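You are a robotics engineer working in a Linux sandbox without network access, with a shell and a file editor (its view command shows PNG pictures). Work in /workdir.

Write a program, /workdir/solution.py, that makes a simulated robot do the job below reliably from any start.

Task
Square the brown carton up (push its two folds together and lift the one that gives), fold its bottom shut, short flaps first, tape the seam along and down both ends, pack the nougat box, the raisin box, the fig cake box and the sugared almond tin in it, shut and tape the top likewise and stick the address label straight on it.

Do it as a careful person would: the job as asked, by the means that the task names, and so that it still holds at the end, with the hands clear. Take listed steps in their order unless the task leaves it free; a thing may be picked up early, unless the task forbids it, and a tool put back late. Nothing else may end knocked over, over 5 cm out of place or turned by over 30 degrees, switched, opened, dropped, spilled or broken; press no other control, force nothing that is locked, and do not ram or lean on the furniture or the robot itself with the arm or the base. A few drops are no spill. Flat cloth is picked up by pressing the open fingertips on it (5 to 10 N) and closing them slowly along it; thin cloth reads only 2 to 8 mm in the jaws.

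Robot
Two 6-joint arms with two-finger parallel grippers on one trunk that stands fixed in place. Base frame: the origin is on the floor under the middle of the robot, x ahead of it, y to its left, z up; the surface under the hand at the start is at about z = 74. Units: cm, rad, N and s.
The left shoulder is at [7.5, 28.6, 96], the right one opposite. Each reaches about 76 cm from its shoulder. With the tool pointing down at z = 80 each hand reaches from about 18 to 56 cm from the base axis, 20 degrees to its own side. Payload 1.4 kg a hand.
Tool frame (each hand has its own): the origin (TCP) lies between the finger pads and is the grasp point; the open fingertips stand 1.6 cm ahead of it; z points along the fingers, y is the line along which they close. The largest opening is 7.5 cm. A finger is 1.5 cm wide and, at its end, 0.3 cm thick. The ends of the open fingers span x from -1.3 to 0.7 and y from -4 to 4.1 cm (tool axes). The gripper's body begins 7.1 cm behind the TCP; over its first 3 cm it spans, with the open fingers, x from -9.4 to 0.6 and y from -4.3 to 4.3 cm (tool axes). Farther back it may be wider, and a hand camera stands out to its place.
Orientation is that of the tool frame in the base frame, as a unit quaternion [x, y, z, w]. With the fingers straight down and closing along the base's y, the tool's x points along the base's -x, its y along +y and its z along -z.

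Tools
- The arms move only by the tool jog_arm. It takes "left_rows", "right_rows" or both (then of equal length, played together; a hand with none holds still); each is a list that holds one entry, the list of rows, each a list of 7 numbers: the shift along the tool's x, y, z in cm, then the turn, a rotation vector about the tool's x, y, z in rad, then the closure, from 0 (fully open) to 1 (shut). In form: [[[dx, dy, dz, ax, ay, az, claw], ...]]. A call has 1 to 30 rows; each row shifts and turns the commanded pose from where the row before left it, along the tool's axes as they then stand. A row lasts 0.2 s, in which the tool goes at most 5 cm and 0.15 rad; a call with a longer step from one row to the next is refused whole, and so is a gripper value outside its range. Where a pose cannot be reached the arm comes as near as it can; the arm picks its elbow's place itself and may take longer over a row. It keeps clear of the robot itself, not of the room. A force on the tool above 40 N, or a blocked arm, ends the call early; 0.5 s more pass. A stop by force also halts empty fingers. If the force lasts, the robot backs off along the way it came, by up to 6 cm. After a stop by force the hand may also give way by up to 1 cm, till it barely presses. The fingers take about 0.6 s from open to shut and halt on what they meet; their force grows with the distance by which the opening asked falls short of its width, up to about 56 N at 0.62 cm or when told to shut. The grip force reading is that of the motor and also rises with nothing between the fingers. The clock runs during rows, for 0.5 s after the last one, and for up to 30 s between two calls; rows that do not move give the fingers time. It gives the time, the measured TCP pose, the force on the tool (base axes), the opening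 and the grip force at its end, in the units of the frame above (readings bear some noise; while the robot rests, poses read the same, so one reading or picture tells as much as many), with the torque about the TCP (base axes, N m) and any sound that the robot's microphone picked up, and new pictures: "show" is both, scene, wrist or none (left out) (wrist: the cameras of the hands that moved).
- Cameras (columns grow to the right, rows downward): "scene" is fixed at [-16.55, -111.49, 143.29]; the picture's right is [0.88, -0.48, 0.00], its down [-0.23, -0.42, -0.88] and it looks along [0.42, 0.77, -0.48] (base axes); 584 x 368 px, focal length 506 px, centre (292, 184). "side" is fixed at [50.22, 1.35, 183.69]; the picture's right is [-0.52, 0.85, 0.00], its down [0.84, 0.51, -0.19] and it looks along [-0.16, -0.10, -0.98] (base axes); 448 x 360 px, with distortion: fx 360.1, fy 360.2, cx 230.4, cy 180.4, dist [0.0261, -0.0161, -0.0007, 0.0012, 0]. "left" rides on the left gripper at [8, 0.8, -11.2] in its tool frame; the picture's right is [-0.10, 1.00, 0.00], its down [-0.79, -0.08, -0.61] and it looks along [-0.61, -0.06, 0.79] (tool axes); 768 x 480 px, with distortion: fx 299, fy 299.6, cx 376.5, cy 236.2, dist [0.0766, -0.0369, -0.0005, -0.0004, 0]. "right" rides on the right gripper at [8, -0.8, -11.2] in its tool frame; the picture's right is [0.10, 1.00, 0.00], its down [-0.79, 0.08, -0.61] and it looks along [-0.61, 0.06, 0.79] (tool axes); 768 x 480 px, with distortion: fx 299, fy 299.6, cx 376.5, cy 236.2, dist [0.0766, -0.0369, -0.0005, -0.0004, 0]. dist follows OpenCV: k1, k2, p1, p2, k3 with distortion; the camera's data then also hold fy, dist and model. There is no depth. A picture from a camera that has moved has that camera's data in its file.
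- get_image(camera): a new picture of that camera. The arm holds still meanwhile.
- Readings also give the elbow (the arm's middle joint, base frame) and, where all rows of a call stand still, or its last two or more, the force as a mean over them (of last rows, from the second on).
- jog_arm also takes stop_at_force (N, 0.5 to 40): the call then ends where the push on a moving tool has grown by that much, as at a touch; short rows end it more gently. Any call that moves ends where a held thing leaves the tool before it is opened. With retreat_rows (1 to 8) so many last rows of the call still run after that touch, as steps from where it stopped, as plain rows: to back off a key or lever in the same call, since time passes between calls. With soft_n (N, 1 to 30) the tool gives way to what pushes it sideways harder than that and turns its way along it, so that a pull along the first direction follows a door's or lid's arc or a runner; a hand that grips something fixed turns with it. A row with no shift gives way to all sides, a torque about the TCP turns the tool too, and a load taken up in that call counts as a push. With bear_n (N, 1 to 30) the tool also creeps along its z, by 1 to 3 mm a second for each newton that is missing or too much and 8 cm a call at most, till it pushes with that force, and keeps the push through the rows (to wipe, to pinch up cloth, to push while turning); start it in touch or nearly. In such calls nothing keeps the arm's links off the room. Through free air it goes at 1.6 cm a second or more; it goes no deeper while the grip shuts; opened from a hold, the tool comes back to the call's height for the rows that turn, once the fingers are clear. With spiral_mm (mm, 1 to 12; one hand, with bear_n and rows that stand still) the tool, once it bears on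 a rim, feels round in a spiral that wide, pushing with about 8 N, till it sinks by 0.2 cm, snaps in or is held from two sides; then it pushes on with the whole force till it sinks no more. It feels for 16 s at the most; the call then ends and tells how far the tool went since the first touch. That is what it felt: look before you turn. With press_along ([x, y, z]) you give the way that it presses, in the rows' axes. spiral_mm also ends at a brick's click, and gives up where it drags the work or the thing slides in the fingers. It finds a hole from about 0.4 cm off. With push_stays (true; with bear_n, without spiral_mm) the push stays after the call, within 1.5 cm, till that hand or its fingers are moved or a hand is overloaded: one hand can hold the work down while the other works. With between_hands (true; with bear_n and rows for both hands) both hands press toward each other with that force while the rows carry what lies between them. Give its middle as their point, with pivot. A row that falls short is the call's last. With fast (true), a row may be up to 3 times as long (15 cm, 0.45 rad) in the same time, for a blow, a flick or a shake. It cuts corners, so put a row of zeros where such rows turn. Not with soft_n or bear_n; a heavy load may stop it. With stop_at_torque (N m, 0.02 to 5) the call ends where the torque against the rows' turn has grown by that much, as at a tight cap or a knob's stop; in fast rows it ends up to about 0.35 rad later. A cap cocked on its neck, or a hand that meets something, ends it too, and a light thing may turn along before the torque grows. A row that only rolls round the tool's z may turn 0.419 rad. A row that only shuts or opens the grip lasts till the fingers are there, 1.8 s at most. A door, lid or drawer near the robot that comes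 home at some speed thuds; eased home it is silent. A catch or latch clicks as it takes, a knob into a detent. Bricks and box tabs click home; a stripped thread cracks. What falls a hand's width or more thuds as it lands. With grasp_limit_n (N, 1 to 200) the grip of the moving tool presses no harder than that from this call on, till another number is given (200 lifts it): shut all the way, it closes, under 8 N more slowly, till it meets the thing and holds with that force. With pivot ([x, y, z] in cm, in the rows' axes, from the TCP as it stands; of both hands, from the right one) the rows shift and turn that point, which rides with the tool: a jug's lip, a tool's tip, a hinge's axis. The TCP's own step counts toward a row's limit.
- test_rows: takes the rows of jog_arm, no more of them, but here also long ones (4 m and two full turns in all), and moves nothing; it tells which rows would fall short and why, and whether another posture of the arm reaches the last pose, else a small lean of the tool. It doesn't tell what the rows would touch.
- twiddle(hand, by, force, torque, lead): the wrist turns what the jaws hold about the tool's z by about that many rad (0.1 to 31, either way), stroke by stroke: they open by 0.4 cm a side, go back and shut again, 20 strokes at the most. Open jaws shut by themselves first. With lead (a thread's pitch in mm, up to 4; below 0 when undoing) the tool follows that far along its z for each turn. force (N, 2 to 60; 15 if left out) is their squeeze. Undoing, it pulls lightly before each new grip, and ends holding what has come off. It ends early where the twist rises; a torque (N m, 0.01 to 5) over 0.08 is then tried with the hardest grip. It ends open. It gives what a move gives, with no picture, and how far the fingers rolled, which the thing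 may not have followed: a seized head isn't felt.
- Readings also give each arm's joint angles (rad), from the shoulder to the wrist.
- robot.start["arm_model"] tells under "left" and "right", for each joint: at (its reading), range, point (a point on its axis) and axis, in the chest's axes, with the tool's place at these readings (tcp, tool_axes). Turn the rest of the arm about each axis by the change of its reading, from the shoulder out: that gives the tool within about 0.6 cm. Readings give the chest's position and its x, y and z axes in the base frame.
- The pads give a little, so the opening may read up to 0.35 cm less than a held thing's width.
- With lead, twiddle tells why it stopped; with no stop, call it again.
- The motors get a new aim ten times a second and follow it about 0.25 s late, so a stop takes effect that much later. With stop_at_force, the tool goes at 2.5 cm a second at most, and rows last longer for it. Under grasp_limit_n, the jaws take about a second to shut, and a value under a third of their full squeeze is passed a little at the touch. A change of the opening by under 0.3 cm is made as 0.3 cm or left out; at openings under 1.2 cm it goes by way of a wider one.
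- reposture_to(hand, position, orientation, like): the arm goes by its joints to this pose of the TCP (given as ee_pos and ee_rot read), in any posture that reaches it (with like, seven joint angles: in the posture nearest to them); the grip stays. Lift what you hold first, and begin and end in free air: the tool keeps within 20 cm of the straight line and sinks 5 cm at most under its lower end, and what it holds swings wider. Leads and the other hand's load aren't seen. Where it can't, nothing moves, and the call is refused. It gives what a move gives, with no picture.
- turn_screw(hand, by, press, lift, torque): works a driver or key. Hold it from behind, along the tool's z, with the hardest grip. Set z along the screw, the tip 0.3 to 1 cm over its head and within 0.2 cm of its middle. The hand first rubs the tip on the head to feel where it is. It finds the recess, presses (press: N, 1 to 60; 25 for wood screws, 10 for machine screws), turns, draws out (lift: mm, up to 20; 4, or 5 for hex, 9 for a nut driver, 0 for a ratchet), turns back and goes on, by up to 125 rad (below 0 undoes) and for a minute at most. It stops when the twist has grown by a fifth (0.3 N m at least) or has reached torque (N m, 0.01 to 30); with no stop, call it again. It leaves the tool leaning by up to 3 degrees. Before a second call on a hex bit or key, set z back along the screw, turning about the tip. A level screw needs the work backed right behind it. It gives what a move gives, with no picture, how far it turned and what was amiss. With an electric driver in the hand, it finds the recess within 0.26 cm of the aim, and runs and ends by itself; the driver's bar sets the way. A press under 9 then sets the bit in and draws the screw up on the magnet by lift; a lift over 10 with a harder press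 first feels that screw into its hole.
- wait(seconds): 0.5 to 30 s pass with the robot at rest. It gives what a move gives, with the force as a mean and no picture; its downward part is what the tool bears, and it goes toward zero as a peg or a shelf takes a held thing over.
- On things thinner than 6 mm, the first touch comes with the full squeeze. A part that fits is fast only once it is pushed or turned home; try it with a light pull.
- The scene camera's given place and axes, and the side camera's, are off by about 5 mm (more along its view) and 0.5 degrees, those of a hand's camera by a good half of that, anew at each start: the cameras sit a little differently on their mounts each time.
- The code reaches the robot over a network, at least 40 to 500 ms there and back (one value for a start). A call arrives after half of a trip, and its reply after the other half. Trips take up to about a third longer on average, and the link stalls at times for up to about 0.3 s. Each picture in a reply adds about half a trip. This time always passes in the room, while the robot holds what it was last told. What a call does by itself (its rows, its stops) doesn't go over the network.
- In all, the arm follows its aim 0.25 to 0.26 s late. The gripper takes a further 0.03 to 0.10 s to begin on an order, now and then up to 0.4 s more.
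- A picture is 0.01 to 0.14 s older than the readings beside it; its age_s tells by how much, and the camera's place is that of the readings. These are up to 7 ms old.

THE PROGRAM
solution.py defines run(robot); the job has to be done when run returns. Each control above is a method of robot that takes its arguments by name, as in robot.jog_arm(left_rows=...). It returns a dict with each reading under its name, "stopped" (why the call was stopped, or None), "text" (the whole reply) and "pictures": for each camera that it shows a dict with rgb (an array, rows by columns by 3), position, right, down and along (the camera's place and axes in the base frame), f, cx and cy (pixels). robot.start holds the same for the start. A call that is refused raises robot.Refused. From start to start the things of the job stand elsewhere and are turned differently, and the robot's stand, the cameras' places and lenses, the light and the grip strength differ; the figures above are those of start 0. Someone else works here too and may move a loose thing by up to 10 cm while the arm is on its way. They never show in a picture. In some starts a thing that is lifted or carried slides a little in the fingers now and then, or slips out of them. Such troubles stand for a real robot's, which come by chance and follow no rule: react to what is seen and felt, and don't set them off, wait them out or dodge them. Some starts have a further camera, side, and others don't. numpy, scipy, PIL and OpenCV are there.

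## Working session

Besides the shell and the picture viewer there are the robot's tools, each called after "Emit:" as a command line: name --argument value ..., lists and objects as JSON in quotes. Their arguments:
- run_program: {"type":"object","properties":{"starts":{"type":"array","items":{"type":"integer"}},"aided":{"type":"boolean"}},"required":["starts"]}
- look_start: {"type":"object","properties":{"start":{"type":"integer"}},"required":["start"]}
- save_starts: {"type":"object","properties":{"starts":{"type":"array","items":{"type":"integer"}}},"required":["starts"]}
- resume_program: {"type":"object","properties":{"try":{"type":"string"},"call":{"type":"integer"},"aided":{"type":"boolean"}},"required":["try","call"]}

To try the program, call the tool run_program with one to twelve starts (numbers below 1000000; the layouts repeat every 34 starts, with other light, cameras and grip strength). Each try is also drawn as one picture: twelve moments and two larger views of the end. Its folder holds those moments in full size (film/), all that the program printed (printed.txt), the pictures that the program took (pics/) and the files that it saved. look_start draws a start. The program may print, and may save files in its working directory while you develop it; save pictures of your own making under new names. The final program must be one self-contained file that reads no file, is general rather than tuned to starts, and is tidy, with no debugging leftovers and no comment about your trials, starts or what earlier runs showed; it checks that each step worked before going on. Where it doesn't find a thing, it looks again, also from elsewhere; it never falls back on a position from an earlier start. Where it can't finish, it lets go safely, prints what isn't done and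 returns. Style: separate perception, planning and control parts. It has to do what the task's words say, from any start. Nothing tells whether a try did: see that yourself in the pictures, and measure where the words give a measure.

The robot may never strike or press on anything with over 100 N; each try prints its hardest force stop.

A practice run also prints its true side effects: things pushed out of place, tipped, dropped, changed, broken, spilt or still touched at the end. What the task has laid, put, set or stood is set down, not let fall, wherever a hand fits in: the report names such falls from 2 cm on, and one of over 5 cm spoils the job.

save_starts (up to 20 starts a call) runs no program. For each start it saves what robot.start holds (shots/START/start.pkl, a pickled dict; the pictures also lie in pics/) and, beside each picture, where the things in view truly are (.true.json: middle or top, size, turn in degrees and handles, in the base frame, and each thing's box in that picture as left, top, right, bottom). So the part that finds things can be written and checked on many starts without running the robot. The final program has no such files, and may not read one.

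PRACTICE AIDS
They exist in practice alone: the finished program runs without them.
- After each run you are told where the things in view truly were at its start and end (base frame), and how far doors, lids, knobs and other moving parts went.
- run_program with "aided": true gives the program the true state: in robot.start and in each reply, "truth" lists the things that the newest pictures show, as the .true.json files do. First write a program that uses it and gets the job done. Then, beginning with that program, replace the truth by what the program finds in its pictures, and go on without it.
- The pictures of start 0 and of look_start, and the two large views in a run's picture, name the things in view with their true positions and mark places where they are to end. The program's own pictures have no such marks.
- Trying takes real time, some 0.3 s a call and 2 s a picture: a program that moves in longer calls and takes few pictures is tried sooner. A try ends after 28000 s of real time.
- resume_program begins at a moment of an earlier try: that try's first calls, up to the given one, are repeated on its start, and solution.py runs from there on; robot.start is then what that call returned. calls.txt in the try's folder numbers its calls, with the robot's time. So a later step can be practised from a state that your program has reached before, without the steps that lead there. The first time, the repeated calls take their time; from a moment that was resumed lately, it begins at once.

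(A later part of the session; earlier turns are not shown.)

```bash
cd /workdir && sed -n 380,730p src/g_*.py
```

```text
    def stances(self):
        return [*({hand: self.short_pinch(flap, *at)} for flap, hand in self.creasers.items() for at in ((0, 5.8), (0, 0), (52, 0))),
                self.shorts(22, 0, 4.5, 1), self.shorts(55, 3.1), self.shorts(120, 3.1),
                dict(left=self.hold(2.5, 14, 5, 15), right=self.long_pinch(1, 0)), dict(left=self.hold(3, -6, 4.5)),
                dict(left=Push(self.hold(3.2, -6, -1.2), -2.5 * Z), right=self.long_pinch(1, 38, 2)),
                *(dict(right=self.long_pinch(*at).ahead(-back)) for at, back in (((1, 0), 6.5), ((1, 70, 2), 0), ((3, 0, 6), 6.5), ((3, 0), 0)))]


def gun_grip(tilt, along):
    """The right hand's pose on the gun's handle, from the roller."""
    c, s = cos_sin(tilt)
    return Pose((along, HANDLE_Y, -0.6), aim(vec(s, 0, -c), vec(-1, 0, -1)))


class Sealing(Folding):
    """With the carton lengthwise: the second long flap is bent, both are folded and held, and the tape is rolled on."""
    FREE = dict(lean=(20, 6), weigh_tilt=(48, 3), weigh_x=(-6.5, 0.6), weigh_yaw=(-10, 7), grip_tilt=(30, 6), grip_along=(-18.6, 1.0),
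                shift=(7, 3), side_yaw=(-55, 10), side_lean=(40, 6))
    ROLLER, LEG, HALFWAY, WEIGHT = 1.25, 5.2, 3.0, 15.0
    FAR_LEG = [(-LEG, 10), (-3.2, 13), (-1.2, 20)]
    END = SHORT_WALL + BOARD / 2 + ROLLER
    GUN_BALLS = np.array([(0, 0, 1.5, 1.7), (0, 0, -1.5, 1.7), (-4, 2, 0, 3.5), (-10.1, 5.7, 0, 6.2), (-20, 3, 0, 2), (-26.5, 3, 0, 2.3)])
    held = None

    @property
    def grip(self):
        return self.held or gun_grip(self.grip_tilt, self.grip_along)

    def follow(self, world):
        super().follow(world)
        self.held = (world.place('gun') @ GUN_ROLLER).inv() if 'gun' in world.held else None

    @property
    def pushed(self):
        return self.at(self.place @ Pose(X * self.shift))

    @property
    def drag(self):
        """What it takes to slide the carton, which is packed once its top is up."""
        return 2.8 if self.hinge == TOP_UP else 0.6

    def longs(self, angle, force=0.0, out=0.0, up=0.0):
        orientations = [rot(Y, -self.lean) @ down(-90 * side, 47) for side in (1, -1)]
        return self.pair(self.place, LONG_WALL, self.hinge, -2, orientations, angle, force, out, up)

    def weigh(self, z, force=0.0, back=0.0, aside=0.0):
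        """The left hand's open jaws astride the seam, near its near end."""
        pose = self.place @ tip_at((self.weigh_x - back, aside, self.hinge + z), down(self.weigh_yaw, self.weigh_tilt), EDGE)
        return Push(pose, -Z * force, EDGE)

    def release(self):
        return [self.weigh(1), self.weigh(2.5, 0, 2.5), self.weigh(4, 0, 3, 13)]

    def side_hold(self, z, force=0.0):
        """The left fingertips' outer side, which grips well, on the lid beside the tape; it also pulls against the roller."""
        R, own = rot(Z, self.side_yaw) @ rot(Y, -self.side_lean) @ down(-90), vec(-0.25, -0.3, 1.6)
        return Push(self.place @ tip_at((-4.5, 4.4, self.hinge + z), R, own), self.place.R @ vec(-0.2, 0, -1) * force, own)

    def roller(self, x, z, slope, ahead=0.0, press=0.0):
        """The right hand with the gun's roller over the seam, z above the lid, and the handle so far from upright."""
        c, s = cos_sin(slope)
        frame = Pose((x, 0, self.hinge + 0.2 + z), np.column_stack([(s, 0, -c), (c, 0, s), -Y]))
        return Push(self.place @ frame @ self.grip, self.place.R @ vec(ahead, 0, -press), self.grip.inv().p)

    def gun_fetches(self, place):
        """Plans for taking the gun from the place, and from ever nearer ones at which it points more away from the arm."""
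        outward = unit((place.p - ARM_BASE['right']) * (1, 1, 0))
        turn = wrap(heading(outward) - place.yaw)
        return (Fetching(place.shifted(-outward * by).spun(np.clip(turn, -4 * by, 4 * by)), thing='gun', hand='right',
                         grip=GUN_ROLLER @ self.grip) for by in (0, 2, 3, 4, 5, 6, 8, 10))

    def gun_load(self):
        return np.c_[self.grip.inv() @ self.GUN_BALLS[:, :3], self.GUN_BALLS[:, 3]]

    def stances(self):
        end, pushed, weigh = self.END, self.pushed, self.weigh(0.2, self.WEIGHT)
        hold, slid, halfway = pushed.side_hold(0.2, self.WEIGHT), self.at(self.place @ Pose(X * -0.4)), self.roller(self.HALFWAY, self.ROLLER, 24, 0, 6)
        return [dict(right=self.long_pinch(3, 0)), dict(right=self.long_pinch(3, 70, 2)), dict(right=self.leaving(3)[-1]),
                self.longs(22, 0, 4.5, 1), self.longs(60, 6), self.longs(84, 6), dict(left=self.weigh(7)),
                dict(left=weigh, right=self.roller(end + 1.0, *self.FAR_LEG[0])),
                dict(left=weigh, right=self.roller(end, *self.FAR_LEG[0], -4.5)), dict(left=weigh, right=self.roller(end - 2.7, self.ROLLER, 33, 0, 4)),
                *(dict(left=pose, right=halfway) for pose in (weigh, *self.release()[:2])),
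                dict(left=self.release()[2], right=slid.roller(2 - end, self.ROLLER, 42, 0, 5)),
                dict(right=slid.roller(-end - 0.5, -1.6, 43)), dict(left=hold, right=pushed.roller(-end - 1, -2, 55)),
                dict(left=hold, right=pushed.roller(-end, -self.LEG, 55, 6)), dict(left=hold, right=pushed.roller(-end - 3.8, -self.LEG, 35)),
                *self.sequel(pushed.place @ Pose(X * 1.0)).first_stances()]

    def footprints(self):
        return [footprint(self.place), footprint(self.pushed.place @ Pose(X * 1.5))]

    def obstacles(self, world):
        return world.blocks('carton', 'gun', *GOODS)

    def wants(self, world):
        camera = GUN_ROLLER @ self.grip @ hand_balls(0)[-1, :3]
        return np.r_[super().wants(world), shortfall(camera[2], 3.6, 0.3)]


class Toppling(Plan):
    """The open jaws' outer pads squeeze the upturned carton (at start) near its near end and lift it; it swings onto its far wall."""
    FREE = dict(first_tilt=(68, 4), last_tilt=(20, 7))
    OPENING = FULL_GAP
    INSET, GRIP = 3.0, 12.5

    @classmethod
    def starting(cls, start):
        return cls(start=start)

    def follow(self, world):
        self.start = world.place('carton')

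    def hands(self, frame, share, out=0.0, force=0.0, back=0.0):
        R = rot(Y, -self.first_tilt - (self.last_tilt - self.first_tilt) * share)
        stance = {}
        for hand, side in zip(HANDS, (1, -1)):
            own = vec(-0.25, 3.75 * side, 1.5)
            pose = frame @ tip_at(Y * side * (LONG_WALL + BOARD / 2 + out), R @ rot(X, -42 * side) @ down(), own)
            stance[hand] = Push(pose.ahead(-back), -frame.R[:, 1] * side * force, own)
        return stance

    def taking(self, *how):
        return self.hands(self.start @ Pose((self.INSET - SHORT_WALL - BOARD / 2, 0, self.GRIP)), 0, *how)

    def hanging(self, share, ahead, z, *how):
        """On the way to, or at, the place where the carton is to lie."""
        under = (self.start @ Pose(X * (self.INSET - SHORT_WALL - BOARD / 2))).toward(self.place @ Pose(X * (ahead - 1.3)), share)
        return self.hands(under.shifted(Z * z), share, *how)

    def lifting(self, share, force):
        top = math.hypot(2 * SHORT_WALL + BOARD - self.INSET, self.GRIP) + 2.0
        return self.hanging(share, 5.5, self.GRIP + (top - self.GRIP) * share, 0, force)

    def lowering(self, ahead, z, *how):
        return self.hanging(1, ahead, 2 * SHORT_WALL + BOARD - self.INSET + z, *how)

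    def first_stances(self):
        return [self.taking(0.8, 0, 5), self.taking(0, 6)]

    def stances(self):
        sequel = Righting(start=self.place @ Pose(X * -2.8))
        return [*self.first_stances(), self.lifting(0.5, 6), self.lifting(1, 6), self.lowering(0, 0, 0, 6), self.lowering(0, 0, 1, 0, 6),
                *sequel.first_stances()]

    def footprints(self):
        return [footprint(self.place @ Pose(X * -3.6), 17.4), footprint(self.place @ Pose(X * 4), 20)]


def label_pinch(x, z, yaw, tilt=68):
    return tip_at((x, 0, z), down(yaw, tilt) @ rot(Z, 90))


class Peeling(Plan):
    """The left hand pinches the end of the label that sticks out of the feeder, and lifts it off."""
    FREE = dict(tilt=(68, 6), yaw=(0, 8), back=(1.0, 0.25))
    thing = 'feeder'

    def pinch(self, back=0.0, up=0.0):
        return self.place @ label_pinch(1.6 - LABEL[0] / 2 - back, FEEDER_HEIGHT + up, self.yaw, self.tilt)

    def way(self):
        return [self.pinch(back * self.back, up) for back, up in ((0.6, 1), (2.1, 3.5), (4.1, 7.5), (7.1, 11.5))]

    def stances(self):
        return [dict(left=pose) for pose in (self.pinch(5.5, 1), self.pinch(), *self.way())]

    def obstacles(self, world):
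        return world.blocks('feeder')

    def footprints(self):
        return []


class Labelling(Plan):
    """The left hand lays the label on the shut carton's left flap; the right fingers pin it and sweep it flat."""
    FREE = dict(sweep_yaw=(55, 10))
    SPOT = Pose((0, 3.0, TOP_UP + 0.25))
    yaw = 0.0

    def lay(self, x, z):
        return self.place @ self.SPOT @ label_pinch(x, z, self.yaw)

    def sweep(self, x, z, force=0.0, aside=0.0):
        return Push(self.place @ self.SPOT @ tip_at((x, -aside, z), down(self.sweep_yaw, 42), EDGE), -Z * force, EDGE)

    def stances(self):
        return [dict(left=self.lay(-2.6, 8), right=self.sweep(4, 4, 0, 9)), dict(left=self.lay(-4.3, 0.9), right=self.sweep(3.5, 0, 5)),
                dict(left=self.lay(-9.9, 3.5), right=self.sweep(0, 0, 5)), dict(right=self.sweep(-5, 0, 5))]

    first_stances = stances


def goods_grip(name, along, tilt):
    """The left hand's pose on one of the goods, from its foot."""
    return tip_at((along, 0, max(0.9, GOODS[name][0][2] - (2.4 if name == TIN else 1.8))), down(0, tilt))


def goods_load(name, grip):
    length, width, height = GOODS[name][0]
    return np.array([(*(grip.inv() @ vec(x, 0, height / 2)), math.hypot(width, height) / 2 + 0.3)
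                     for x in vec(-1, 0, 1) * (length - width) / 2])


def claim(world, name):
    """The room that one of the goods needs for the fingers that take it."""
    length, width, _ = GOODS[name][0]
    size = (width + 6, width + 6, 50) if name == TIN else (length + 3, width + 2 * FINGER_ROOM, 50)
    return Block(world.place(name), size)


class Fetching(Plan):
    """A hand takes a thing from the place, or sets it down there; grip is its pose from the thing."""
    OPENING, SPARE = FULL_GAP, 1.0
    hand, twist = 'left', Pose()

    @classmethod
    def options(cls, world, thing, grips):
        """For each grip and each turn that leaves the thing alike; last, a little askew, so that the jaws turn the thing."""
        place = world.place(thing)
        facing = heading(place.p - ARM_BASE['left']) - place.yaw
        spins = sorted(range(0, 360, 15 if thing == TIN else 180), key=lambda spin: abs(wrap(spin - facing)))
        for skew, grip, spin in itertools.product((0,) if thing == TIN else (0, 15, -15), grips, spins):
            twist = Pose().spun(spin) @ Pose(X * grip.p[0]).spun(skew) @ Pose(X * -grip.p[0])
            yield cls(place @ twist, thing=thing, grip=grip, twist=twist)

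    @property
    def pose(self):
        return self.place @ self.grip

    @property
    def hover(self):
        return self.pose.shifted(Z * 3).ahead(-4)

    def follow(self, world):
        self.place = world.place(self.thing) @ self.twist

    def stances(self):
        return [{self.hand: pose} for pose in (self.pose, self.hover, self.pose.shifted(Z * 7))]

    def obstacles(self, world):
        return world.blocks(self.thing)

    def footprints(self):
        return []


class Packing(Plan):
    """The left hand sets the goods side by side on the carton's floor."""
    # For each, in packing order: its x, y and lean as it is let go, and the grip's place along it and tilt.
    SLOTS = {'nougat box': (-3.5, -4.0, -15, 1.5, -12), 'fig cake box': (-4.7, 1.7, -4, 2.5, -14),
             'raisin box': (4.7, 1.7, -5, 2.6, -14), TIN: (6.2, -3.9, -14, 0, -24)}
    OPENING = 6.0
    held = {}

    def follow(self, world):
        super().follow(world)
        self.held = {name: world.place(name).inv() for name in world.held}

    def grip(self, name):
        return self.held.get(name) or goods_grip(name, *self.SLOTS[name][3:])

    def way(self, name):
        """The thing's foot, from above the flaps down to its slot."""
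        x, y, lean = self.SLOTS[name][:3]
        side = -1.5 + 0.35 * (y + 1.5) + lean * 0.07
        steps = [(-2.5, 22.3, -22), (-2.5, 19.3, -22), (side - 0.5, 12, min(lean, -10)), (side + 0.3, 8.5, min(lean, -5)),
                 (y, 4.2 if name == TIN else 3.6, lean), (y, 0.5, lean)]
        return [self.place @ Pose((x, y, z + abs(cos_sin(lean)[1]) * 2.6), rot(X, lean) @ rot(Z, 180 * (x > 0))) for y, z, lean in steps]

    def stances(self):
        return [dict(left=foot @ self.grip(name)) for name in self.SLOTS for foot in self.way(name)[1:]]


class Schedule:
    """The plans of all the steps, each at the place where it has most room, and the part of the table that they need."""

    def __init__(self, world):
        def placed(leeway, *plans):
            tune(world, plans, vec(*leeway))
            return plans[0]

        self.square = placed((8, 10, 12), Squaring(on_table(49.5, -9, 0)))
        self.upend = Upending(start=self.square.fold @ Pose((HEIGHT / 2 + 0.8, LENGTH / 2, 0)))
        self.tuck = {BOTTOM_UP: placed((5, 5, 8), Tucking(on_table(41.5, -3.5, 64), hinge=BOTTOM_UP), self.upend),
                     TOP_UP: placed((5, 5, 8), Tucking(on_table(41.5, -3.5, 64), hinge=TOP_UP))}
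        self.seal = {BOTTOM_UP: placed((5, 6, 10), Sealing(on_table(46, -11, 0), hinge=BOTTOM_UP, sequel=Toppling.starting)),
                     TOP_UP: placed((5, 6, 10), Sealing(on_table(47, -12, 0), hinge=TOP_UP, sequel=Labelling))}
        self.topple = placed((5, 6, 10), Toppling(on_table(51, -4, 0), start=self.seal[BOTTOM_UP].pushed.place @ Pose(X)))
        self.right = placed((5, 6, 10), Righting(on_table(44, -4, 10), start=self.topple.place))
        self.pack = placed((6, 8, 12), Packing(on_table(40, -2.5, 55)))
        self.slide = placed((), Sliding(self.square.place, start=world.place('carton')))
        plans = [self.square, self.upend, *self.tuck.values(), *self.seal.values(), self.topple, self.right, self.pack]
        moves = [(self.right, self.pack)] + [(self.tuck[hinge], self.seal[hinge]) for hinge in self.tuck]
        self.footprints = [block for plan in plans + [self.slide] for block in plan.footprints()]
        self.footprints += [footprint(a.place.toward(b.place, share)) for a, b in moves for share in (0.3, 0.6)]
        balls = np.vstack([plan.taken(world) for plan in plans])
        self.balls = balls[balls[:, 2] - balls[:, 3] < TABLE + 9]

    def room(self, points):
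        """From the points to what the carton and the arms will take up."""
        arms = spatial.distance.cdist(points.reshape(-1, 3), self.balls[:, :3]) - self.balls[:, 3]
        return np.minimum(distances(self.footprints, points).min(-1), arms.min(1).reshape(points.shape[:-1]))

    def packing_grip(self, world, name):
        return best_of(world, Fetching.options(world, name, [self.pack.grip(name)]))

    def in_the_way(self, world, name):
        return self.room(rim(world.blocks_of(name))).min() < 2.0

    def parking(self, world, name, for_long):
        """The plan for setting the thing in the hand down at a free place, if possible one from which it can be packed."""
        grip, later = world.place(name).inv(), copy.deepcopy(world)
        if for_long:
            later.expect('carton', self.pack.place, shape=partial(standing_carton, TOP_UP), rest=np.zeros(5))
        best = None
        for lack, spot in self.spots(world, name, math.degrees(math.acos(-grip.R[2, 2])), for_long):
            if best and best.lack < lack + 0.3:
                break
            put = Fetching(spot, thing=name, grip=grip)
            later.expect(name, spot, rest=())
            again = min(self.packing_grip(later, name).lack, 4 if for_long else 99)
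            put.lack = max(lack, put.wants(world).max(), again * (0.35 if for_long else 1))
            best = put if not best or put.lack < best.lack else best
        return best

    def spots(self, world, name, tilt, for_long):
        """Places for a thing that is held with that tilt, with what they lack: the best, and those toward the corner, first."""
        length, width, height = GOODS[name][0]
        grid = np.stack(np.meshgrid(np.arange(20, 66.0), np.arange(2, 62.0), np.arange(-90, 91, 30)), -1).reshape(-1, 3)
        out = grid[:, :2] - ARM_BASE['left'][:2]
        reach, askew = norm(out), abs(np.degrees(np.arctan2(out[:, 1], out[:, 0])) - grid[:, 2])
        fits = (reach > 24 + 0.2 * tilt) & (reach < 45 + 0.4 * tilt) & (askew < 95 - 1.2 * tilt)
        places = [on_table(*spot) for spot in grid[fits]]
        outline = np.array([(u * length / 2, v * width / 2, 1) for u in np.linspace(-1, 1, 5) for v in (-1, 0, 1)])
        fingers = np.array([(x, v * (width / 2 + FINGER_ROOM), 1) for x in (-2.5, 0, 2.5) for v in (-1, 1)])
        outline, fingers = (np.array([place @ points for place in places]) for points in (outline, fingers))
        others = world.blocks(name, 'carton') if for_long else world.blocks(name)
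        claims = [claim(world, thing) for thing in GOODS if thing in world.shapes and thing != name]
        lacks = [(1.5 - world.spare(outline).min(1)) / 0.5, (2 - distances(others, outline).min((1, 2))) / 0.5,
                 -distances(others, fingers).min((1, 2)) / 0.4, np.clip(reach[fits] - 44, 0, 1.2)]
        lacks += [-block.distance(outline).min(1) / 0.4 for block in claims]
        if for_long:
            lacks.append((3 - self.room(outline + Z * (height - 1)).min(1)) / 0.7)
        lacks = np.max(lacks, 0)
        order = np.argsort(lacks + (grid[fits] @ vec(1, -1, 0) * for_long + askew[fits] / 10) / 200)
        return [(lacks[i], places[i]) for i in order[:200]]
```

```bash
cd /workdir && cat src/h_*.py src/i_*.py
```

```text
# ======================================================================================================================
# Control: the arms and the cameras
# ======================================================================================================================
class Trouble(Exception):
    """A step has not gone as it should."""


def check(condition, trouble):
    if not condition:
        raise Trouble(trouble)


class Aim:
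    """What an arm is asked for in one row: a reading, the joints' lead for its push, and the closure."""

    def __init__(self, pose, lead, claw):
        self.pose, self.lead, self.claw = pose, lead, claw
        self.command, self.drift, self.trim = pose, np.zeros(6), np.zeros(3)


class Arm:
    """One arm's readings, and the commands that bring its soft, rubbing joints where they are wanted."""

    def __init__(self, hand):
        self.hand, self.aim, self.point = hand, None, TIP
        self.weight, self.weight_at, self.load = 0.0, TIP, np.zeros((0, 4))

    def read(self, reply):
        self.at = Pose(reply[self.hand + '_ee_pos'], Rotation.from_quat(reply[self.hand + '_ee_rot']).as_matrix())
        self.force, self.gap = np.array(reply[self.hand + '_contact_force'], float), reply[self.hand + '_finger_gap']
        if self.aim is None:
            self.aim = Aim(self.at, np.zeros(6), float(np.clip(1 - self.gap / FULL_GAP, 0, 1)))

    def carry(self, weight=0.0, at=TIP, balls=np.zeros((0, 4))):
        self.weight, self.weight_at, self.load = weight, at, balls

    def forget(self):
        """The robot has set its command to where the tool is."""
        self.aim = Aim(self.at, np.zeros(6), self.aim.claw)

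    @property
    def error(self):
        """From the fingertips, or the point that works, to where it should be."""
        return self.aim.pose @ self.point - self.at @ self.point

    def command(self, aims):
        """Works out each aim's command, which leads the joints by their friction, the load and the push."""
        last, q_last = self.aim, solve_arm(self.hand, self.aim.pose)[0]
        for aim_ in aims:
            q = solve_arm(self.hand, aim_.pose)[0]
            aim_.drift = np.clip(last.drift + (q - q_last) / 0.004, -1, 1)
            aim_.trim = last.trim * math.exp(-norm(aim_.pose.p - last.pose.p) / 15)
            friction = vec(0.004, 0.006 + 0.0002 * norm((aim_.pose.p - ARM_BASE[self.hand])[:2]), 0.009, 0.007, 0.008, 0.006)
            lead = friction * aim_.drift + aim_.lead + strain(self.hand, Push(aim_.pose, Z * self.weight, self.weight_at))
            aim_.command = (tool_pose(self.hand, q + lead) @ tool_pose(self.hand, q).inv() @ aim_.pose).shifted(aim_.trim)
            last, q_last = aim_, q
        return aims


class Rig:
    """Both arms and the cameras. Poses are the true ones; the world knows how they read."""

    def __init__(self, robot, world):
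        self.robot, self.world, self.heard = robot, world, ''
        self.arms = {hand: Arm(hand) for hand in HANDS}
        self.take(robot.start)
        pictures = robot.start['pictures']
        self.fixed_cameras = [name for name in pictures if name not in HANDS]
        self.mounts = {hand: View(hand, pictures[hand]).pose.inv() @ self.arms[hand].at for hand in HANDS}

    def take(self, reply):
        if 'left_ee_pos' in reply:
            for arm in self.arms.values():
                arm.read(reply)
        self.heard += str(reply.get('heard') or '')
        return reply

    def call(self, name, **arguments):
        try:
            return self.take(getattr(self.robot, name)(**arguments))
        except self.robot.Refused as refusal:
            raise Trouble(f'the robot refused a call ({refusal})') from None

    def wait(self, seconds):
        self.call('wait', seconds=seconds)

    def view(self, name, picture=None):
        """A new picture of that camera, or a given one, made ready for fitting."""
        view = View(name, picture or self.call('get_image', camera=name)['pictures'][name])
        view.arms = [block for hand in HANDS for block in arm_blocks(hand, self.at(hand), self.arms[hand].gap)]
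        if name in HANDS:
            view.tool = view.pose @ self.mounts[name]
            seen_from = view.tool @ self.at(name).inv()
            view.arms = [block.moved(seen_from) for block in view.arms]
        self.world.balance(view)
        return view

    def at(self, hand):
        return self.world.tool(hand, self.arms[hand].at)

    def goal(self, hand):
        return self.world.tool(hand, self.arms[hand].aim.pose)

    def gap(self, hand):
        return self.arms[hand].gap

    def move(self, left=None, right=None, speed=8.0, rest=1, **options):
        """Follows waypoints: each a pose or push, a closure, or a pair of both. Then rests for some rows."""
        ways = {hand: way if isinstance(way, list) else [way] for hand, way in zip(HANDS, (left, right)) if way is not None}
        tracks = {hand: [self.arms[hand].aim] for hand in ways}
        for i in range(max(map(len, ways.values()))):
            ends = {hand: self.next_aim(hand, tracks[hand][-1], way[i] if i < len(way) else ()) for hand, way in ways.items()}
            count = math.ceil(max(self.rows_between(tracks[hand][-1], end, speed) for hand, end in ends.items()))
            for hand, end in ends.items():
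                start = tracks[hand][-1]
                tracks[hand] += [Aim(start.pose.toward(end.pose, t), start.lead + (end.lead - start.lead) * t, end.claw)
                                 for t in np.linspace(0, 1, count + 1)[1:]]
        self.play({hand: track[1:] for hand, track in tracks.items()}, rest, options)

    def both(self, stances, **how):
        self.move([stance['left'] for stance in stances], [stance['right'] for stance in stances], **how)

    def next_aim(self, hand, last, waypoint):
        pose, lead, claw = last.pose, last.lead, last.claw
        for part in waypoint if isinstance(waypoint, tuple) else (waypoint,):
            if isinstance(part, Pose):
                pose, lead = self.world.reading(hand, part), strain(hand, part)
            else:
                claw = float(part)
        return Aim(pose, lead, claw)

    @staticmethod
    def rows_between(start, end, speed):
        distance, angle = start.pose.gap(end.pose)
        return max(1, 5 * distance / speed - 1e-6, angle / 0.1, abs(end.lead - start.lead).max() / 0.02)

    def play(self, tracks, rest, options):
        """Sends the aims as rows, both hands' together, in calls of 30 at most."""
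        tracks = {hand: self.arms[hand].command(track + [copy.copy(track[-1]) for _ in range(rest)]) for hand, track in tracks.items()}
        steps, last = [], {hand: self.arms[hand].aim for hand in tracks}
        for aims in (dict(zip(tracks, row)) for row in zip(*tracks.values())):
            count = math.ceil(max(1, *(np.max(last[hand].command.gap(aims[hand].command) / vec(4.9, 0.148)) for hand in aims)))
            for t in np.linspace(0, 1, count + 1)[1:]:
                steps.append({hand: copy.copy(aims[hand]) for hand in aims})
                for hand in aims:
                    steps[-1][hand].command = last[hand].command.toward(aims[hand].command, t)
            last = aims
        for part in np.array_split(steps, math.ceil(len(steps) / 30)):
            self.jog(part, options)

    def jog(self, steps, options):
        rows = {}
        for hand in steps[0]:
            aims = [self.arms[hand].aim] + [step[hand] for step in steps]
            changes = [(a.command.inv() @ b.command, b.claw) for a, b in zip(aims, aims[1:])]
            rows[hand + '_rows'] = [[[*map(float, d.p), *map(float, rotvec(d.R)), claw] for d, claw in changes]]
        reply = self.call('jog_arm', **rows, **options)
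        for hand, aim_ in steps[-1].items():
            self.arms[hand].aim = aim_
        short = {hand: norm(self.arms[hand].error) for hand in steps[0] if hand + ' hand out of reach' in reply['text']}
        for hand in HANDS if reply['stopped'] else short:
            self.arms[hand].forget()
        check(not reply['stopped'], reply['stopped'])
        check(max(short.values(), default=0) < 2.5, 'a hand fell short of its goal')

    def grip(self, force, *hands):
        """Shuts the jaws."""
        self.move(**dict.fromkeys(hands, 1), rest=6, grasp_limit_n=force)

    def settle(self, *hands, within=0.15, tries=2):
        """In free air: trims the commands till the tools stand at their goals."""
        for _ in range(tries):
            off = [hand for hand in hands if within < norm(self.arms[hand].error) < 2.2]
            for hand in off:
                self.arms[hand].aim.trim = self.arms[hand].aim.trim + self.arms[hand].error
            if off:
                self.move(**dict.fromkeys(off, ()))

    def reach(self, speed=6.0, **ways):
        """Moves through free air and settles."""
        self.move(**ways, speed=speed)
        self.settle(*ways)

    def track(self, tries=3, within=0.5, speed=6.0, **goals):
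        """In touch: goes to the goals and leans the commands on till the tools are there; gives the error left."""
        for _ in range(tries):
            self.move(**goals, speed=speed)
            error = max(norm(self.arms[hand].error) for hand in goals)
            for hand in goals:
                self.arms[hand].aim.trim = self.arms[hand].aim.trim + 0.8 * self.arms[hand].error
            if error < within:
                break
        return error

    def relax(self, *hands):
        """Takes back what tracking has added to the commands."""
        for hand in hands:
            self.arms[hand].aim.trim = np.zeros(3)

    def lift(self, height, *hands):
        """Stops pushing, where the tools have got to, and raises them."""
        self.relax(*hands)
        self.move(**{hand: [self.at(hand).shifted(Z * z) for z in (0.4, height)] for hand in hands})

    def room(self, hand, gap=None, save=()):
        """The arm's room, with its jaws that far open, among the things, save the named ones, and beside the other arm."""
        balls = lambda arm, opening=None: np.r_[hand_balls(arm.gap if opening is None or arm.weight else opening), arm.load]
        idle = Room(self.world, other(hand), balls(self.arms[other(hand)]))
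        centres, radii = idle.balls(solve_arm(other(hand), self.arms[other(hand)].at)[0])
        return Room(self.world, hand, balls(self.arms[hand], gap), self.world.blocks(*save), (centres[0], radii))

    def apart(self, hand, goal):
        """The room between the arms if this one went to the goal."""
        reads = {side: self.world.reading(hand, goal) if side == hand else self.arms[side].at for side in HANDS}
        return arms_apart(*(solve_arm(side, read)[0] for side, read in reads.items()))[0]

    def travel(self, hand, goal, claw=None, save=()):
        """Goes to the goal by a way that keeps clear of everything."""
        arm = self.arms[hand]
        claw = arm.aim.claw if claw is None else claw
        room = self.room(hand, FULL_GAP * (1 - claw), save)
        read = self.world.reading(hand, goal)
        start, (end, stretch) = solve_arm(hand, arm.aim.pose)[0], solve_arm(hand, read)
        check(min(stretch, *(end - JOINT_LOW), *(JOINT_HIGH - end)) > 0, f'the {hand} hand cannot reach its place')
        path = next(filter(None, (room.route(start, end, spare) for spare in (5, 3, 1.5, 0.6))), None)
        check(path, f'there is no way for the {hand} hand')
        self.play({hand: [Aim(pose, np.zeros(6), claw) for pose in room.paced(path)]}, 1, {})

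    def feel(self, hand, way, reach):
        """Creeps along a line till something holds the tool back, and gives the pose on the line at which it does."""
        arm, start, idle = self.arms[hand], self.goal(hand), self.arms[hand].force
        for gone in np.arange(0.25, reach, 0.25):
            if arm.error @ way < 0.36:
                arm.aim.trim = arm.aim.trim + 0.7 * (arm.error - way * (arm.error @ way))
            self.move(**{hand: start.shifted(way * gone)}, speed=2.5)
            if arm.error @ way > 0.6 or (idle - arm.force) @ way > 3.5:
                return self.goal(hand).shifted(-way * (arm.error @ way))
        raise Trouble(f'the {hand} hand felt nothing')

    def skim(self, hand, way, reach, hover):
        """Touches the table, then creeps along just over it; gives the pose at which an edge stops it, or None."""
        arm = self.arms[hand]
        self.settle(hand)
        idle, gone = arm.force, 0.0
        start = self.feel(hand, -Z, 3.0).shifted(Z * hover)
        self.move(**{hand: [start.shifted(Z * 0.8), start.shifted(Z * 0.15)]}, speed=4)
        for _ in range(math.ceil(reach / 0.3) + 6):
            load, error = arm.force - idle, start.shifted(way * gone) @ TIP - self.at(hand) @ TIP
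            if load[2] > 4 and error[2] > 0.12:
                arm.aim.trim = arm.aim.trim + Z * 0.3
            elif gone > 0.5 and (error @ way > 0.7 or -load @ way > 3.5):
                return start.shifted(way * (gone - error @ way))
            else:
                arm.aim.trim = arm.aim.trim + Z * 0.7 * (error[2] if gone else error[2] + 0.1)
                gone += 0.3
            if gone > reach:
                break
            self.move(**{hand: start.shifted(way * gone)}, speed=2.5)
        return None


def look_pose(hand, x, y, z, yaw, tilt, roll):
    """A pose of the left hand from which it looks over the table, or the like one of the right hand."""
    side = 1 if hand == 'left' else -1
    return tip_at((x, side * (y + 4) - 4, z), down(side * yaw, tilt) @ rot(Z, side * roll))


class Eyes:
    """Takes pictures, from the places that it takes, and brings the world up to date with them."""
    REST = (28, 30, 101, -15, 18, 0)
    ROUNDS = ([(36, 28, 97, 0, 8, 0), (38, 24, 95, -20, 20, 70), (47, 14, 95, -22, 42, 0), (40, 18, 96, -10, 15, -70), REST],
              [(46, 36, 99, 5, 30, 0), (44, 8, 99, -25, 25, -40), (32, 14, 97, -20, 2, 30), REST])

    def __init__(self, rig, world):
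        self.rig, self.world = rig, world

    def rest(self, *hands):
        for hand in hands:
            if not self.resting(hand):
                self.rig.travel(hand, look_pose(hand, *self.REST))

    def resting(self, hand):
        return norm(self.rig.goal(hand).p - look_pose(hand, *self.REST).p) < 2

    def views(self, *hands):
        return [self.rig.view(name) for name in (*hands, *self.rig.fixed_cameras)]

    def see(self, name, *hands, guesses=()):
        """Looks at a thing with these hands' cameras and the fixed ones; gives the views, or None if it does not show."""
        views = self.views(*hands)
        return views if self.world.update(views, name, guesses) else None

    def seek(self, name, guesses=()):
        """Looks for a thing from one place after another, with the hands that are empty."""
        hands = [hand for hand in HANDS if not self.rig.arms[hand].weight]
        for look in (self.REST, *self.ROUNDS[0][:-1], *self.ROUNDS[1][:-1]):
            for hand in hands:
                with contextlib.suppress(Trouble):
                    self.rig.travel(hand, look_pose(hand, *look[:2], max(look[2], 101), *look[3:]), 0)
            if self.see(name, *hands, guesses=guesses):
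                return
        raise Trouble(f'the {name} is not to be seen')

    def survey(self):
        """Finds all the things, and on the way learns how far the hands are from their readings."""
        rig, world = self.rig, self.world
        first = [rig.view(name, picture) for name, picture in rig.robot.start['pictures'].items()]
        for name in ('carton', 'table', 'poster'):
            world.find(first, name)
        for looks in self.ROUNDS:
            views = {hand: [] for hand in HANDS}
            for look in looks:
                for hand in HANDS[::-1]:
                    rig.travel(hand, look_pose(hand, *look), 0)
                    views[hand].append(rig.view(hand))
                if world.shapes:
                    world.learn(world.fit([views[hand][-1] for hand in HANDS], list(world.shapes)))
            fixed = self.views()
            for name in (name for name in LOOKS if name not in world.shapes):
                world.find(views['left' if name in ('table', 'feeder', *GOODS) else 'right'] + fixed, name)
            if len(world.shapes) == len(LOOKS):
                world.floor = TABLE
                return
        raise Trouble('not found: ' + ', '.join(name for name in LOOKS if name not in world.shapes))
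```

```bash
cd /workdir && sed -n 1,330p src/j_*.py
```

```text
# ======================================================================================================================
# Control: the steps of the job
# ======================================================================================================================
class Skill:
    """Steps that share the rig, the eyes and the schedule."""
    ATTEMPTS = 5

    def __init__(self, rig, eyes):
        self.rig, self.eyes, self.world = rig, eyes, rig.world
        self.schedule, self.guesses, self.attempt = None, [], 0

    @property
    def flaps(self):
        return self.world.rest('carton')[1:]

    def insist(self, step, *arguments):
        """Takes a step; after trouble, frees the hands, looks again and takes it anew."""
        for self.attempt in range(self.ATTEMPTS):
            self.guesses = [self.world.guess('carton')]
            try:
                return step(*arguments)
            except Trouble:
                if self.attempt == self.ATTEMPTS - 1:
                    raise
            lost = self.back_off()
            self.eyes.seek('carton', self.guesses)
            for name in lost:
                self.eyes.seek(name)

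    def foresee(self, place=None, spread=0.8, flaps=(), **shape):
        """The carton is about to come to that place, with those flaps bent; after trouble it may or may not have."""
        self.world.expect('carton', place, spread, **shape)
        self.world.bent(dict(flaps))
        self.guesses.append(self.world.guess('carton'))

    def back_off(self):
        """Frees the hands from whatever they touch; what they carry stays in them. Gives the things that they have lost."""
        rig, world, lost = self.rig, self.world, []
        for hand, arm in rig.arms.items():
            arm.point = TIP
            with contextlib.suppress(Trouble):
                if not self.eyes.resting(hand):
                    rig.lift(0.5, hand)
                    rig.move(**{hand: ()}, rest=4)
                for name, (_, grip) in [item for item in world.held.items() if item[1][0] == hand and arm.gap < 1]:
                    fallen = rig.at(hand) @ grip.inv()
                    world.expect(name, on_table(*fallen.p[:2], fallen.yaw), 2.5, rest=())
                    arm.carry()
                    lost.append(name)
                if arm.weight:
                    rig.move(**{hand: rig.at(hand).shifted(Z * 7)}, speed=6)
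                elif not self.eyes.resting(hand):
                    if arm.aim.claw == 1 and arm.gap > 0.12:
                        rig.move(**{hand: max(1 - (arm.gap + 2) / FULL_GAP, 0)}, rest=3)
                    rig.move(**{hand: [rig.at(hand).ahead(-4), rig.at(hand).ahead(-6).shifted(Z * 2)]}, speed=6)
        return lost

    def fitted(self, plan):
        """The plan, suited to where its thing now is."""
        plan = copy.copy(plan)
        plan.follow(self.world)
        tune(self.world, [plan])
        return plan

    def approach(self, plan, stance, claw):
        """Brings the hands to stance(), which hangs on the plan; looks from there, and corrects both."""
        for _ in range(3):
            goals = stance()
            self.eyes.rest(*(hand for hand in HANDS if hand not in goals))
            order = sorted(goals, key=lambda hand: -self.rig.apart(hand, goals[hand]))
            if len(order) == 2 and self.rig.apart(order[0], goals[order[0]]) < 2:
                self.eyes.rest(order[1])
            for hand in order:
                self.rig.travel(hand, goals[hand], 1 if self.rig.arms[hand].weight else claw[hand] if isinstance(claw, dict) else claw)
            if not self.eyes.see(plan.thing, *goals):
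                self.eyes.seek(plan.thing)
            plan.follow(self.world)
            if all(norm(self.rig.goal(hand).p - pose.p) < 2 for hand, pose in stance().items()):
                return self.rig.reach(**stance())
        raise Trouble(f'the {plan.thing} does not keep its place')

    def pinch(self, force, *hands):
        self.rig.grip(force, *hands)
        check(all(0.1 < self.rig.gap(hand) < 1.0 for hand in hands), 'a flap is not between the fingers')

    def draw(self, move, width):
        """Pinches a thing and draws it over the table to the move's place."""
        rig, hand = self.rig, move.hand
        self.approach(move, lambda: {hand: (move.start @ move.grip).ahead(-5)}, 1 - move.OPENING / FULL_GAP)
        rig.reach(**{hand: move.start @ move.grip})
        rig.grip(30, hand)
        check(abs(rig.gap(hand) / width - 1) < 0.7, f'the {move.thing} is not between the fingers')
        self.world.expect(move.thing, move.place, 1.0)
        self.guesses.append(self.world.guess('carton'))
        rig.reach(**{hand: move.way() + [move.place @ move.grip]}, speed=7)
        rig.move(**{hand: 1 - (width + 2.6) / FULL_GAP}, rest=3)
        rig.move(**{hand: (move.place @ move.grip).ahead(-5)})

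    def bring(self, plan, hinge):
        """Draws the open carton to the plan's place, unless it stands well for it."""
        if not suits(self.world, plan):
            self.draw(best_of(self.world, Bringing.options(plan.place, self.world.place('carton'), hinge)), 0.5)


class Erecting(Skill):
    """From the flat carton to one that stands with its bottom up, and from there, once that is taped, to one with its top up."""

    def slide(self):
        rig, world = self.rig, self.world
        for _ in range(7):
            if suits(world, self.schedule.square):
                return
            stroke = Sliding(self.schedule.square.place, start=world.place('carton')).stroke(world)
            check(stroke, 'the flat carton cannot be slid')
            self.approach(stroke, lambda: stroke.pressing(0, 4), 1)
            hands, end = list(stroke.points), stroke.shares[-1]
            rig.reach(**stroke.pressing(0, 2))
            rig.move(**stroke.pressing(0, 0.7, stroke.PRESS), speed=3)
            self.foresee(stroke.pose(end), 1.5)
            rig.move(**{hand: [stroke.pressing(share, 0.7, stroke.PRESS)[hand] for share in stroke.shares] for hand in hands}, speed=6)
            rig.track(**stroke.pressing(end, 0.7, stroke.PRESS), tries=2)
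            rig.lift(5, *hands)
            check(self.eyes.see('carton', *hands), 'the flat carton is not to be seen')

    def square(self):
        plan = self.fitted(self.schedule.square)
        if plan.opened <= plan.AJAR:
            if plan.opened < 7:
                self.world.expect('carton', rest=())
                self.slide()
            plan = self.fitted(plan)
            self.crack(plan)
        if abs(plan.opened - 90) > 8:
            self.raise_wall(plan)
        check(abs(self.world.rest('carton')[0]) < 12, 'the carton does not stay square')

    def crack(self, plan):
        """Pins the lower side by the rim of a flap, feels for the right fold, pushes it in and raises it part way."""
        rig, ahead = self.rig, lambda distance: plan.fold.R[:, 0] * distance
        self.approach(plan, lambda: dict(left=plan.rim(-9, 2.5), right=plan.crack(0, 0, (-17.2, 2.5))), 0)
        rig.move(left=plan.rim(-8.7, 1.3), right=plan.crack(0, 0, (-16.7, 1.3)))
        rig.skim('left', ahead(1), 2.2, 0.55)
        pinned = rig.goal('left').shifted(ahead(0.6) - Z * 0.4)
        rig.move(left=[pinned, Push(pinned, ahead(1) - Z * 11, plan.LOWER_TIP)], speed=2, rest=2)
        met = rig.skim('right', plan.fold.R[:, 1], 3.6, 0.3)
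        check(met, 'the fold was not felt')
        flat, force = (plan.fold.inv() @ met @ plan.LOWER_TIP)[1:], 1 + 0.2 * self.attempt
        rig.move(right=plan.crack(0, force, flat), speed=2.5)
        rig.move(right=[plan.crack(angle, force, flat) for angle in (5, 15, 25, 35, 44, 53, 62)], speed=4, rest=10)
        rig.move(right=[plan.crack(44, 0, flat), plan.crack(30, 0, flat - (0.5, 0)), plan.crack(25, 0, flat - (3, 0))], speed=6)
        rig.move(left=[pinned.shifted(Z * 0.6), pinned.shifted(ahead(-2.8) + Z), pinned.shifted(ahead(-5.5) + Z * 2)], speed=6)
        self.foresee(rest=[65])
        self.world.belief.loosen('carton', (0, 0, 0, 8))

    def raise_wall(self, plan):
        """Pins the lower side, and bends the walls well past square till they stay square."""
        rig, world = self.rig, self.world
        self.approach(plan, lambda: dict(left=plan.pin(-9, 1.8), right=plan.under(plan.opened)), 1)
        check(plan.opened > plan.AJAR, 'the flat carton has not opened')
        pinned, first = plan.pin(-5.7, 0.6), min(plan.opened, 87) - 9
        rig.reach(left=plan.pin(-6.1, 1.5), speed=4)
        rig.move(left=[pinned, Push(pinned, Z * -9, plan.LEFT_TIP)], speed=3, rest=2)
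        rig.move(right=[plan.lift(angle) for angle in (first, 13, 25, 45, 65, 87) if angle >= first], speed=7)
        self.guesses = [(plan.place, 1.0, lying_carton, [shear]) for shear in (80, 60, 40, 20, 5)]
        for attempt in range(4):
            rig.move(right=[plan.lift(angle) for angle in np.linspace(87, 138, 4)], rest=10)
            rig.move(right=[plan.lift(angle, 0) for angle in (125, 105, 87, 68)], rest=2)
            if attempt:
                check(self.eyes.see('carton', *HANDS, guesses=self.guesses), 'the carton is not to be seen')
                if not 6 < world.rest('carton')[0] < 25:
                    break
        rig.move(left=[pinned.shifted(Z * 0.6), pinned.ahead(-3).shifted(Z * 0.6), pinned.ahead(-7).shifted(Z)], speed=5)

    def upend(self):
        self.roll_up(self.schedule.upend, BOTTOM_UP)

    def right(self):
        self.roll_up(self.schedule.right, TOP_UP)

    def roll_up(self, plan, hinge):
        """Rolls the lying carton onto its far end by its side flaps, taking a new grip half way."""
        rig, world = self.rig, self.world
        if len(world.rest('carton')) == 5:
            return
        if self.fitted(plan).lack > max(plan.lack + 1, 4.5):
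            self.draw(best_of(world, self.fitted(plan).bringings(world.place('carton'), plan.start)), 0.5)
        plan = self.fitted(plan)
        self.approach(plan, lambda: plan.rolled(0, False, 0, 3.6), 0.55)
        rig.reach(**plan.rolled(0, False), speed=5)
        self.pinch(10, *HANDS)
        self.foresee(plan.place, 1.2, shape=partial(standing_carton, hinge), rest=np.zeros(5))
        rig.both([plan.rolled(turn, False, 0.8) for turn in range(10, 50, 10)] + [plan.rolled(50, False, 0.3)])
        for hand in HANDS:
            rig.move(**{hand: 0.6}, rest=2)
            rig.reach(**{hand: plan.rolled(50, True, 0.3)[hand]}, speed=8)
            self.pinch(10, hand)
        rig.both([plan.rolled(turn, True, 1.0) for turn in range(60, 91, 10)] + [plan.rolled(90, True)], rest=2)
        rig.move(0.6, 0.6, rest=3)
        rig.both([plan.rolled(90, True, 0, 5)], speed=6)
        check(self.eyes.see('carton', *HANDS), 'the carton does not stand')

    def topple(self):
        """Lifts the upturned carton by its near end, so that it swings round, and lays it on its far wall."""
        rig, world, force = self.rig, self.world, 6.0
        if world.shapes['carton'] is toppled_carton:
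            return
        plan = self.fitted(self.schedule.topple)
        self.approach(plan, lambda: plan.taking(0.8, 0, 5), 0)
        rig.reach(**plan.taking(1.0))
        rig.move(**plan.taking(), speed=4)
        rig.move(**plan.taking(0, force), speed=3)
        self.foresee(plan.place, 1.5, shape=toppled_carton, rest=())
        rig.both([plan.lifting(share, force) for share in np.linspace(0.1, 1, 10)], speed=6, rest=6)
        rig.both([plan.lowering(ahead, z, 0, force) for ahead, z in ((5.5, 1.7), (2.5, 1.0), (0, 0))], speed=3)
        rig.move(**plan.lowering(0, 0, 0.6), speed=3)
        rig.both([plan.lowering(0, 0, 1.2, 0, 2), plan.lowering(0, 0, 1, 0, 6)])
        check(self.eyes.see('carton', *HANDS), 'the carton does not lie on its end wall')


class Closing(Skill):
    """Shuts the upper flaps, short ones first, and tapes the seam."""

    def crease(self, hinge, flap):
        """Bends a short flap in a pinch, so that its crease is no longer stiff."""
        rig = self.rig
        self.bring(self.schedule.tuck[hinge], hinge)
        plan = self.fitted(self.schedule.tuck[hinge])
        self.approach(plan, lambda: dict(left=plan.short_pinch(flap, 0, 5.8)), 0.4)
        if self.flaps[flap] > 18:
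            return
        rig.reach(left=plan.short_pinch(flap, 0), speed=8)
        self.pinch(45, 'left')
        self.foresee(flaps={flap: 28})
        rig.move(left=[plan.short_pinch(flap, angle) for angle in (13, 25, 40, 52)], rest=12)
        rig.move(left=plan.short_pinch(flap, 28))
        rig.move(left=0.6, rest=2)
        rig.move(left=[plan.short_pinch(flap, 28, 3), plan.short_pinch(flap, 20, 7)])

    def fold(self, plan, pair, force, angles, rests, place):
        """Pushes two facing flaps in at once, which spring back to about the rests (flap: angle); held between the hands
        from the second angle on, the carton is drawn to the place."""
        rig = self.rig
        self.approach(plan, lambda: pair(22, 0, 4.5, 1), 0.3)
        rig.move(**pair(22), speed=4)
        self.foresee(place, flaps=rests)
        for i, angle in enumerate(angles):
            plan.place = place if i > 1 else plan.place
            check(rig.track(**pair(angle, force), within=0.7) < 2.5, 'the flaps do not give')
        rig.wait(2.5)
        rig.relax(*HANDS)
        rest = min(rests.values())
        rig.both([pair(rest + 20), pair(rest, 0, 0, 1.5), pair(rest - 25, 0, 1, 2.2), pair(15, 0, 3.5, 2)])
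        seen = self.eyes.see('carton', *HANDS)
        check(seen and all(self.flaps[flap] > 0.7 * rest for flap in rests), 'the flaps have not stayed down')

    def fold_shorts(self, hinge):
        plan = self.fitted(self.schedule.tuck[hinge])
        self.fold(plan, plan.shorts, 3.1, (38, 55, 75, 98, 122 if hinge == BOTTOM_UP else 110), {0: 70, 2: 70}, plan.place)

    def take_long(self, plan, flap, place):
        """Pinches a long flap's end, and by it carries the carton to the place."""
        rig = self.rig
        taking = lambda: plan.long_pinch(flap, max(self.flaps[flap] - 3, 0), 6 * (flap == 3))
        self.approach(plan, lambda: dict(right=taking().ahead(-6.5)), 0.45)
        rig.reach(right=taking(), speed=8)
        rig.move(right=(plan.long_pinch(flap, 3, 2), 1), rest=5, grasp_limit_n=45)
        check(0.1 < rig.gap('right') < 1.0, 'a long flap is not between the fingers')
        shares = np.linspace(0, 1, 3 + int(plan.place.gap(place)[1] / 0.25))
        way = [plan.at(plan.place.toward(place, share).shifted(Z * 0.3)).long_pinch(flap, 3) for share in shares]
        self.foresee(place)
        rig.reach(right=way + [plan.at(place).long_pinch(flap, 3)], speed=8)
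        plan.place = place

    def bend_long(self, plan, flap, *angles):
        self.foresee(flaps={flap: 37, 0: 86, 2: 86})
        for angle in angles:
            self.rig.track(right=Push(plan.long_pinch(flap, angle, 2), -Z), tries=1)

    def leave_long(self, plan, flap):
        rig = self.rig
        rig.wait(3)
        rig.move(right=plan.long_pinch(flap, 42), speed=6)
        rig.move(right=0.65, rest=2)
        rig.move(right=plan.leaving(flap))
        check(self.eyes.see('carton', 'right') and self.flaps[flap] > plan.BENT, 'a long flap has not stayed in')

    def tuck(self, hinge):
        """Bends the near long flap in while the left fingers hold both short flaps down."""
        rig, plan = self.rig, copy.copy(self.schedule.tuck[hinge])
        if self.flaps[1] > plan.BENT:
            return
        plan.follow(self.world)
        self.take_long(plan, 1, self.schedule.tuck[hinge].place)
        rig.travel('left', plan.hold(2.5, 14, 5, 15), 1)
        rig.reach(left=[plan.hold(2.5, 5, 5, 8), plan.hold(3, -6, 4.5)], speed=8)
        rig.move(left=Push(plan.hold(3.2, -6, -1.2), Z * -2.5), speed=5)
        self.bend_long(plan, 1, 20, 38)
        rig.move(left=[plan.hold(3.2, -6, 2), plan.hold(3, 5, 3, 8), plan.hold(3, 16, 4, 15)])
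        self.bend_long(plan, 1, 54, 70)
        self.leave_long(plan, 1)

    def turn_and_bend(self, hinge):
        """Swings the carton lengthwise by its far long flap, and bends that in."""
        plan = copy.copy(self.schedule.seal[hinge])
        if self.flaps[3] > plan.BENT:
            return
        plan.follow(self.world)
        self.take_long(plan, 3, self.schedule.seal[hinge].place)
        self.bend_long(plan, 3, 25, 50, 70)
        self.leave_long(plan, 3)

    def fold_longs(self, hinge):
        station = self.schedule.seal[hinge]
        plan = self.fitted(station)
        self.fold(plan, plan.longs, 6.0, (45, 62, 64, 75, 84), {1: 51, 3: 51}, station.place)
        check(self.attempt > 1 or suits(self.world, station), 'the carton has left its place')


class Handling(Skill):
    """Takes things up, and sets them down."""

    def take(self, plan, force, width, weight, balls):
        rig, hand = self.rig, plan.hand
        self.world.expect(plan.thing)
        self.approach(plan, lambda: {hand: plan.hover}, 0)
        rig.reach(**{hand: plan.pose.shifted(Z * 2).ahead(-0.7)})
        rig.reach(**{hand: plan.pose}, speed=4)
        rig.grip(force, hand)
```

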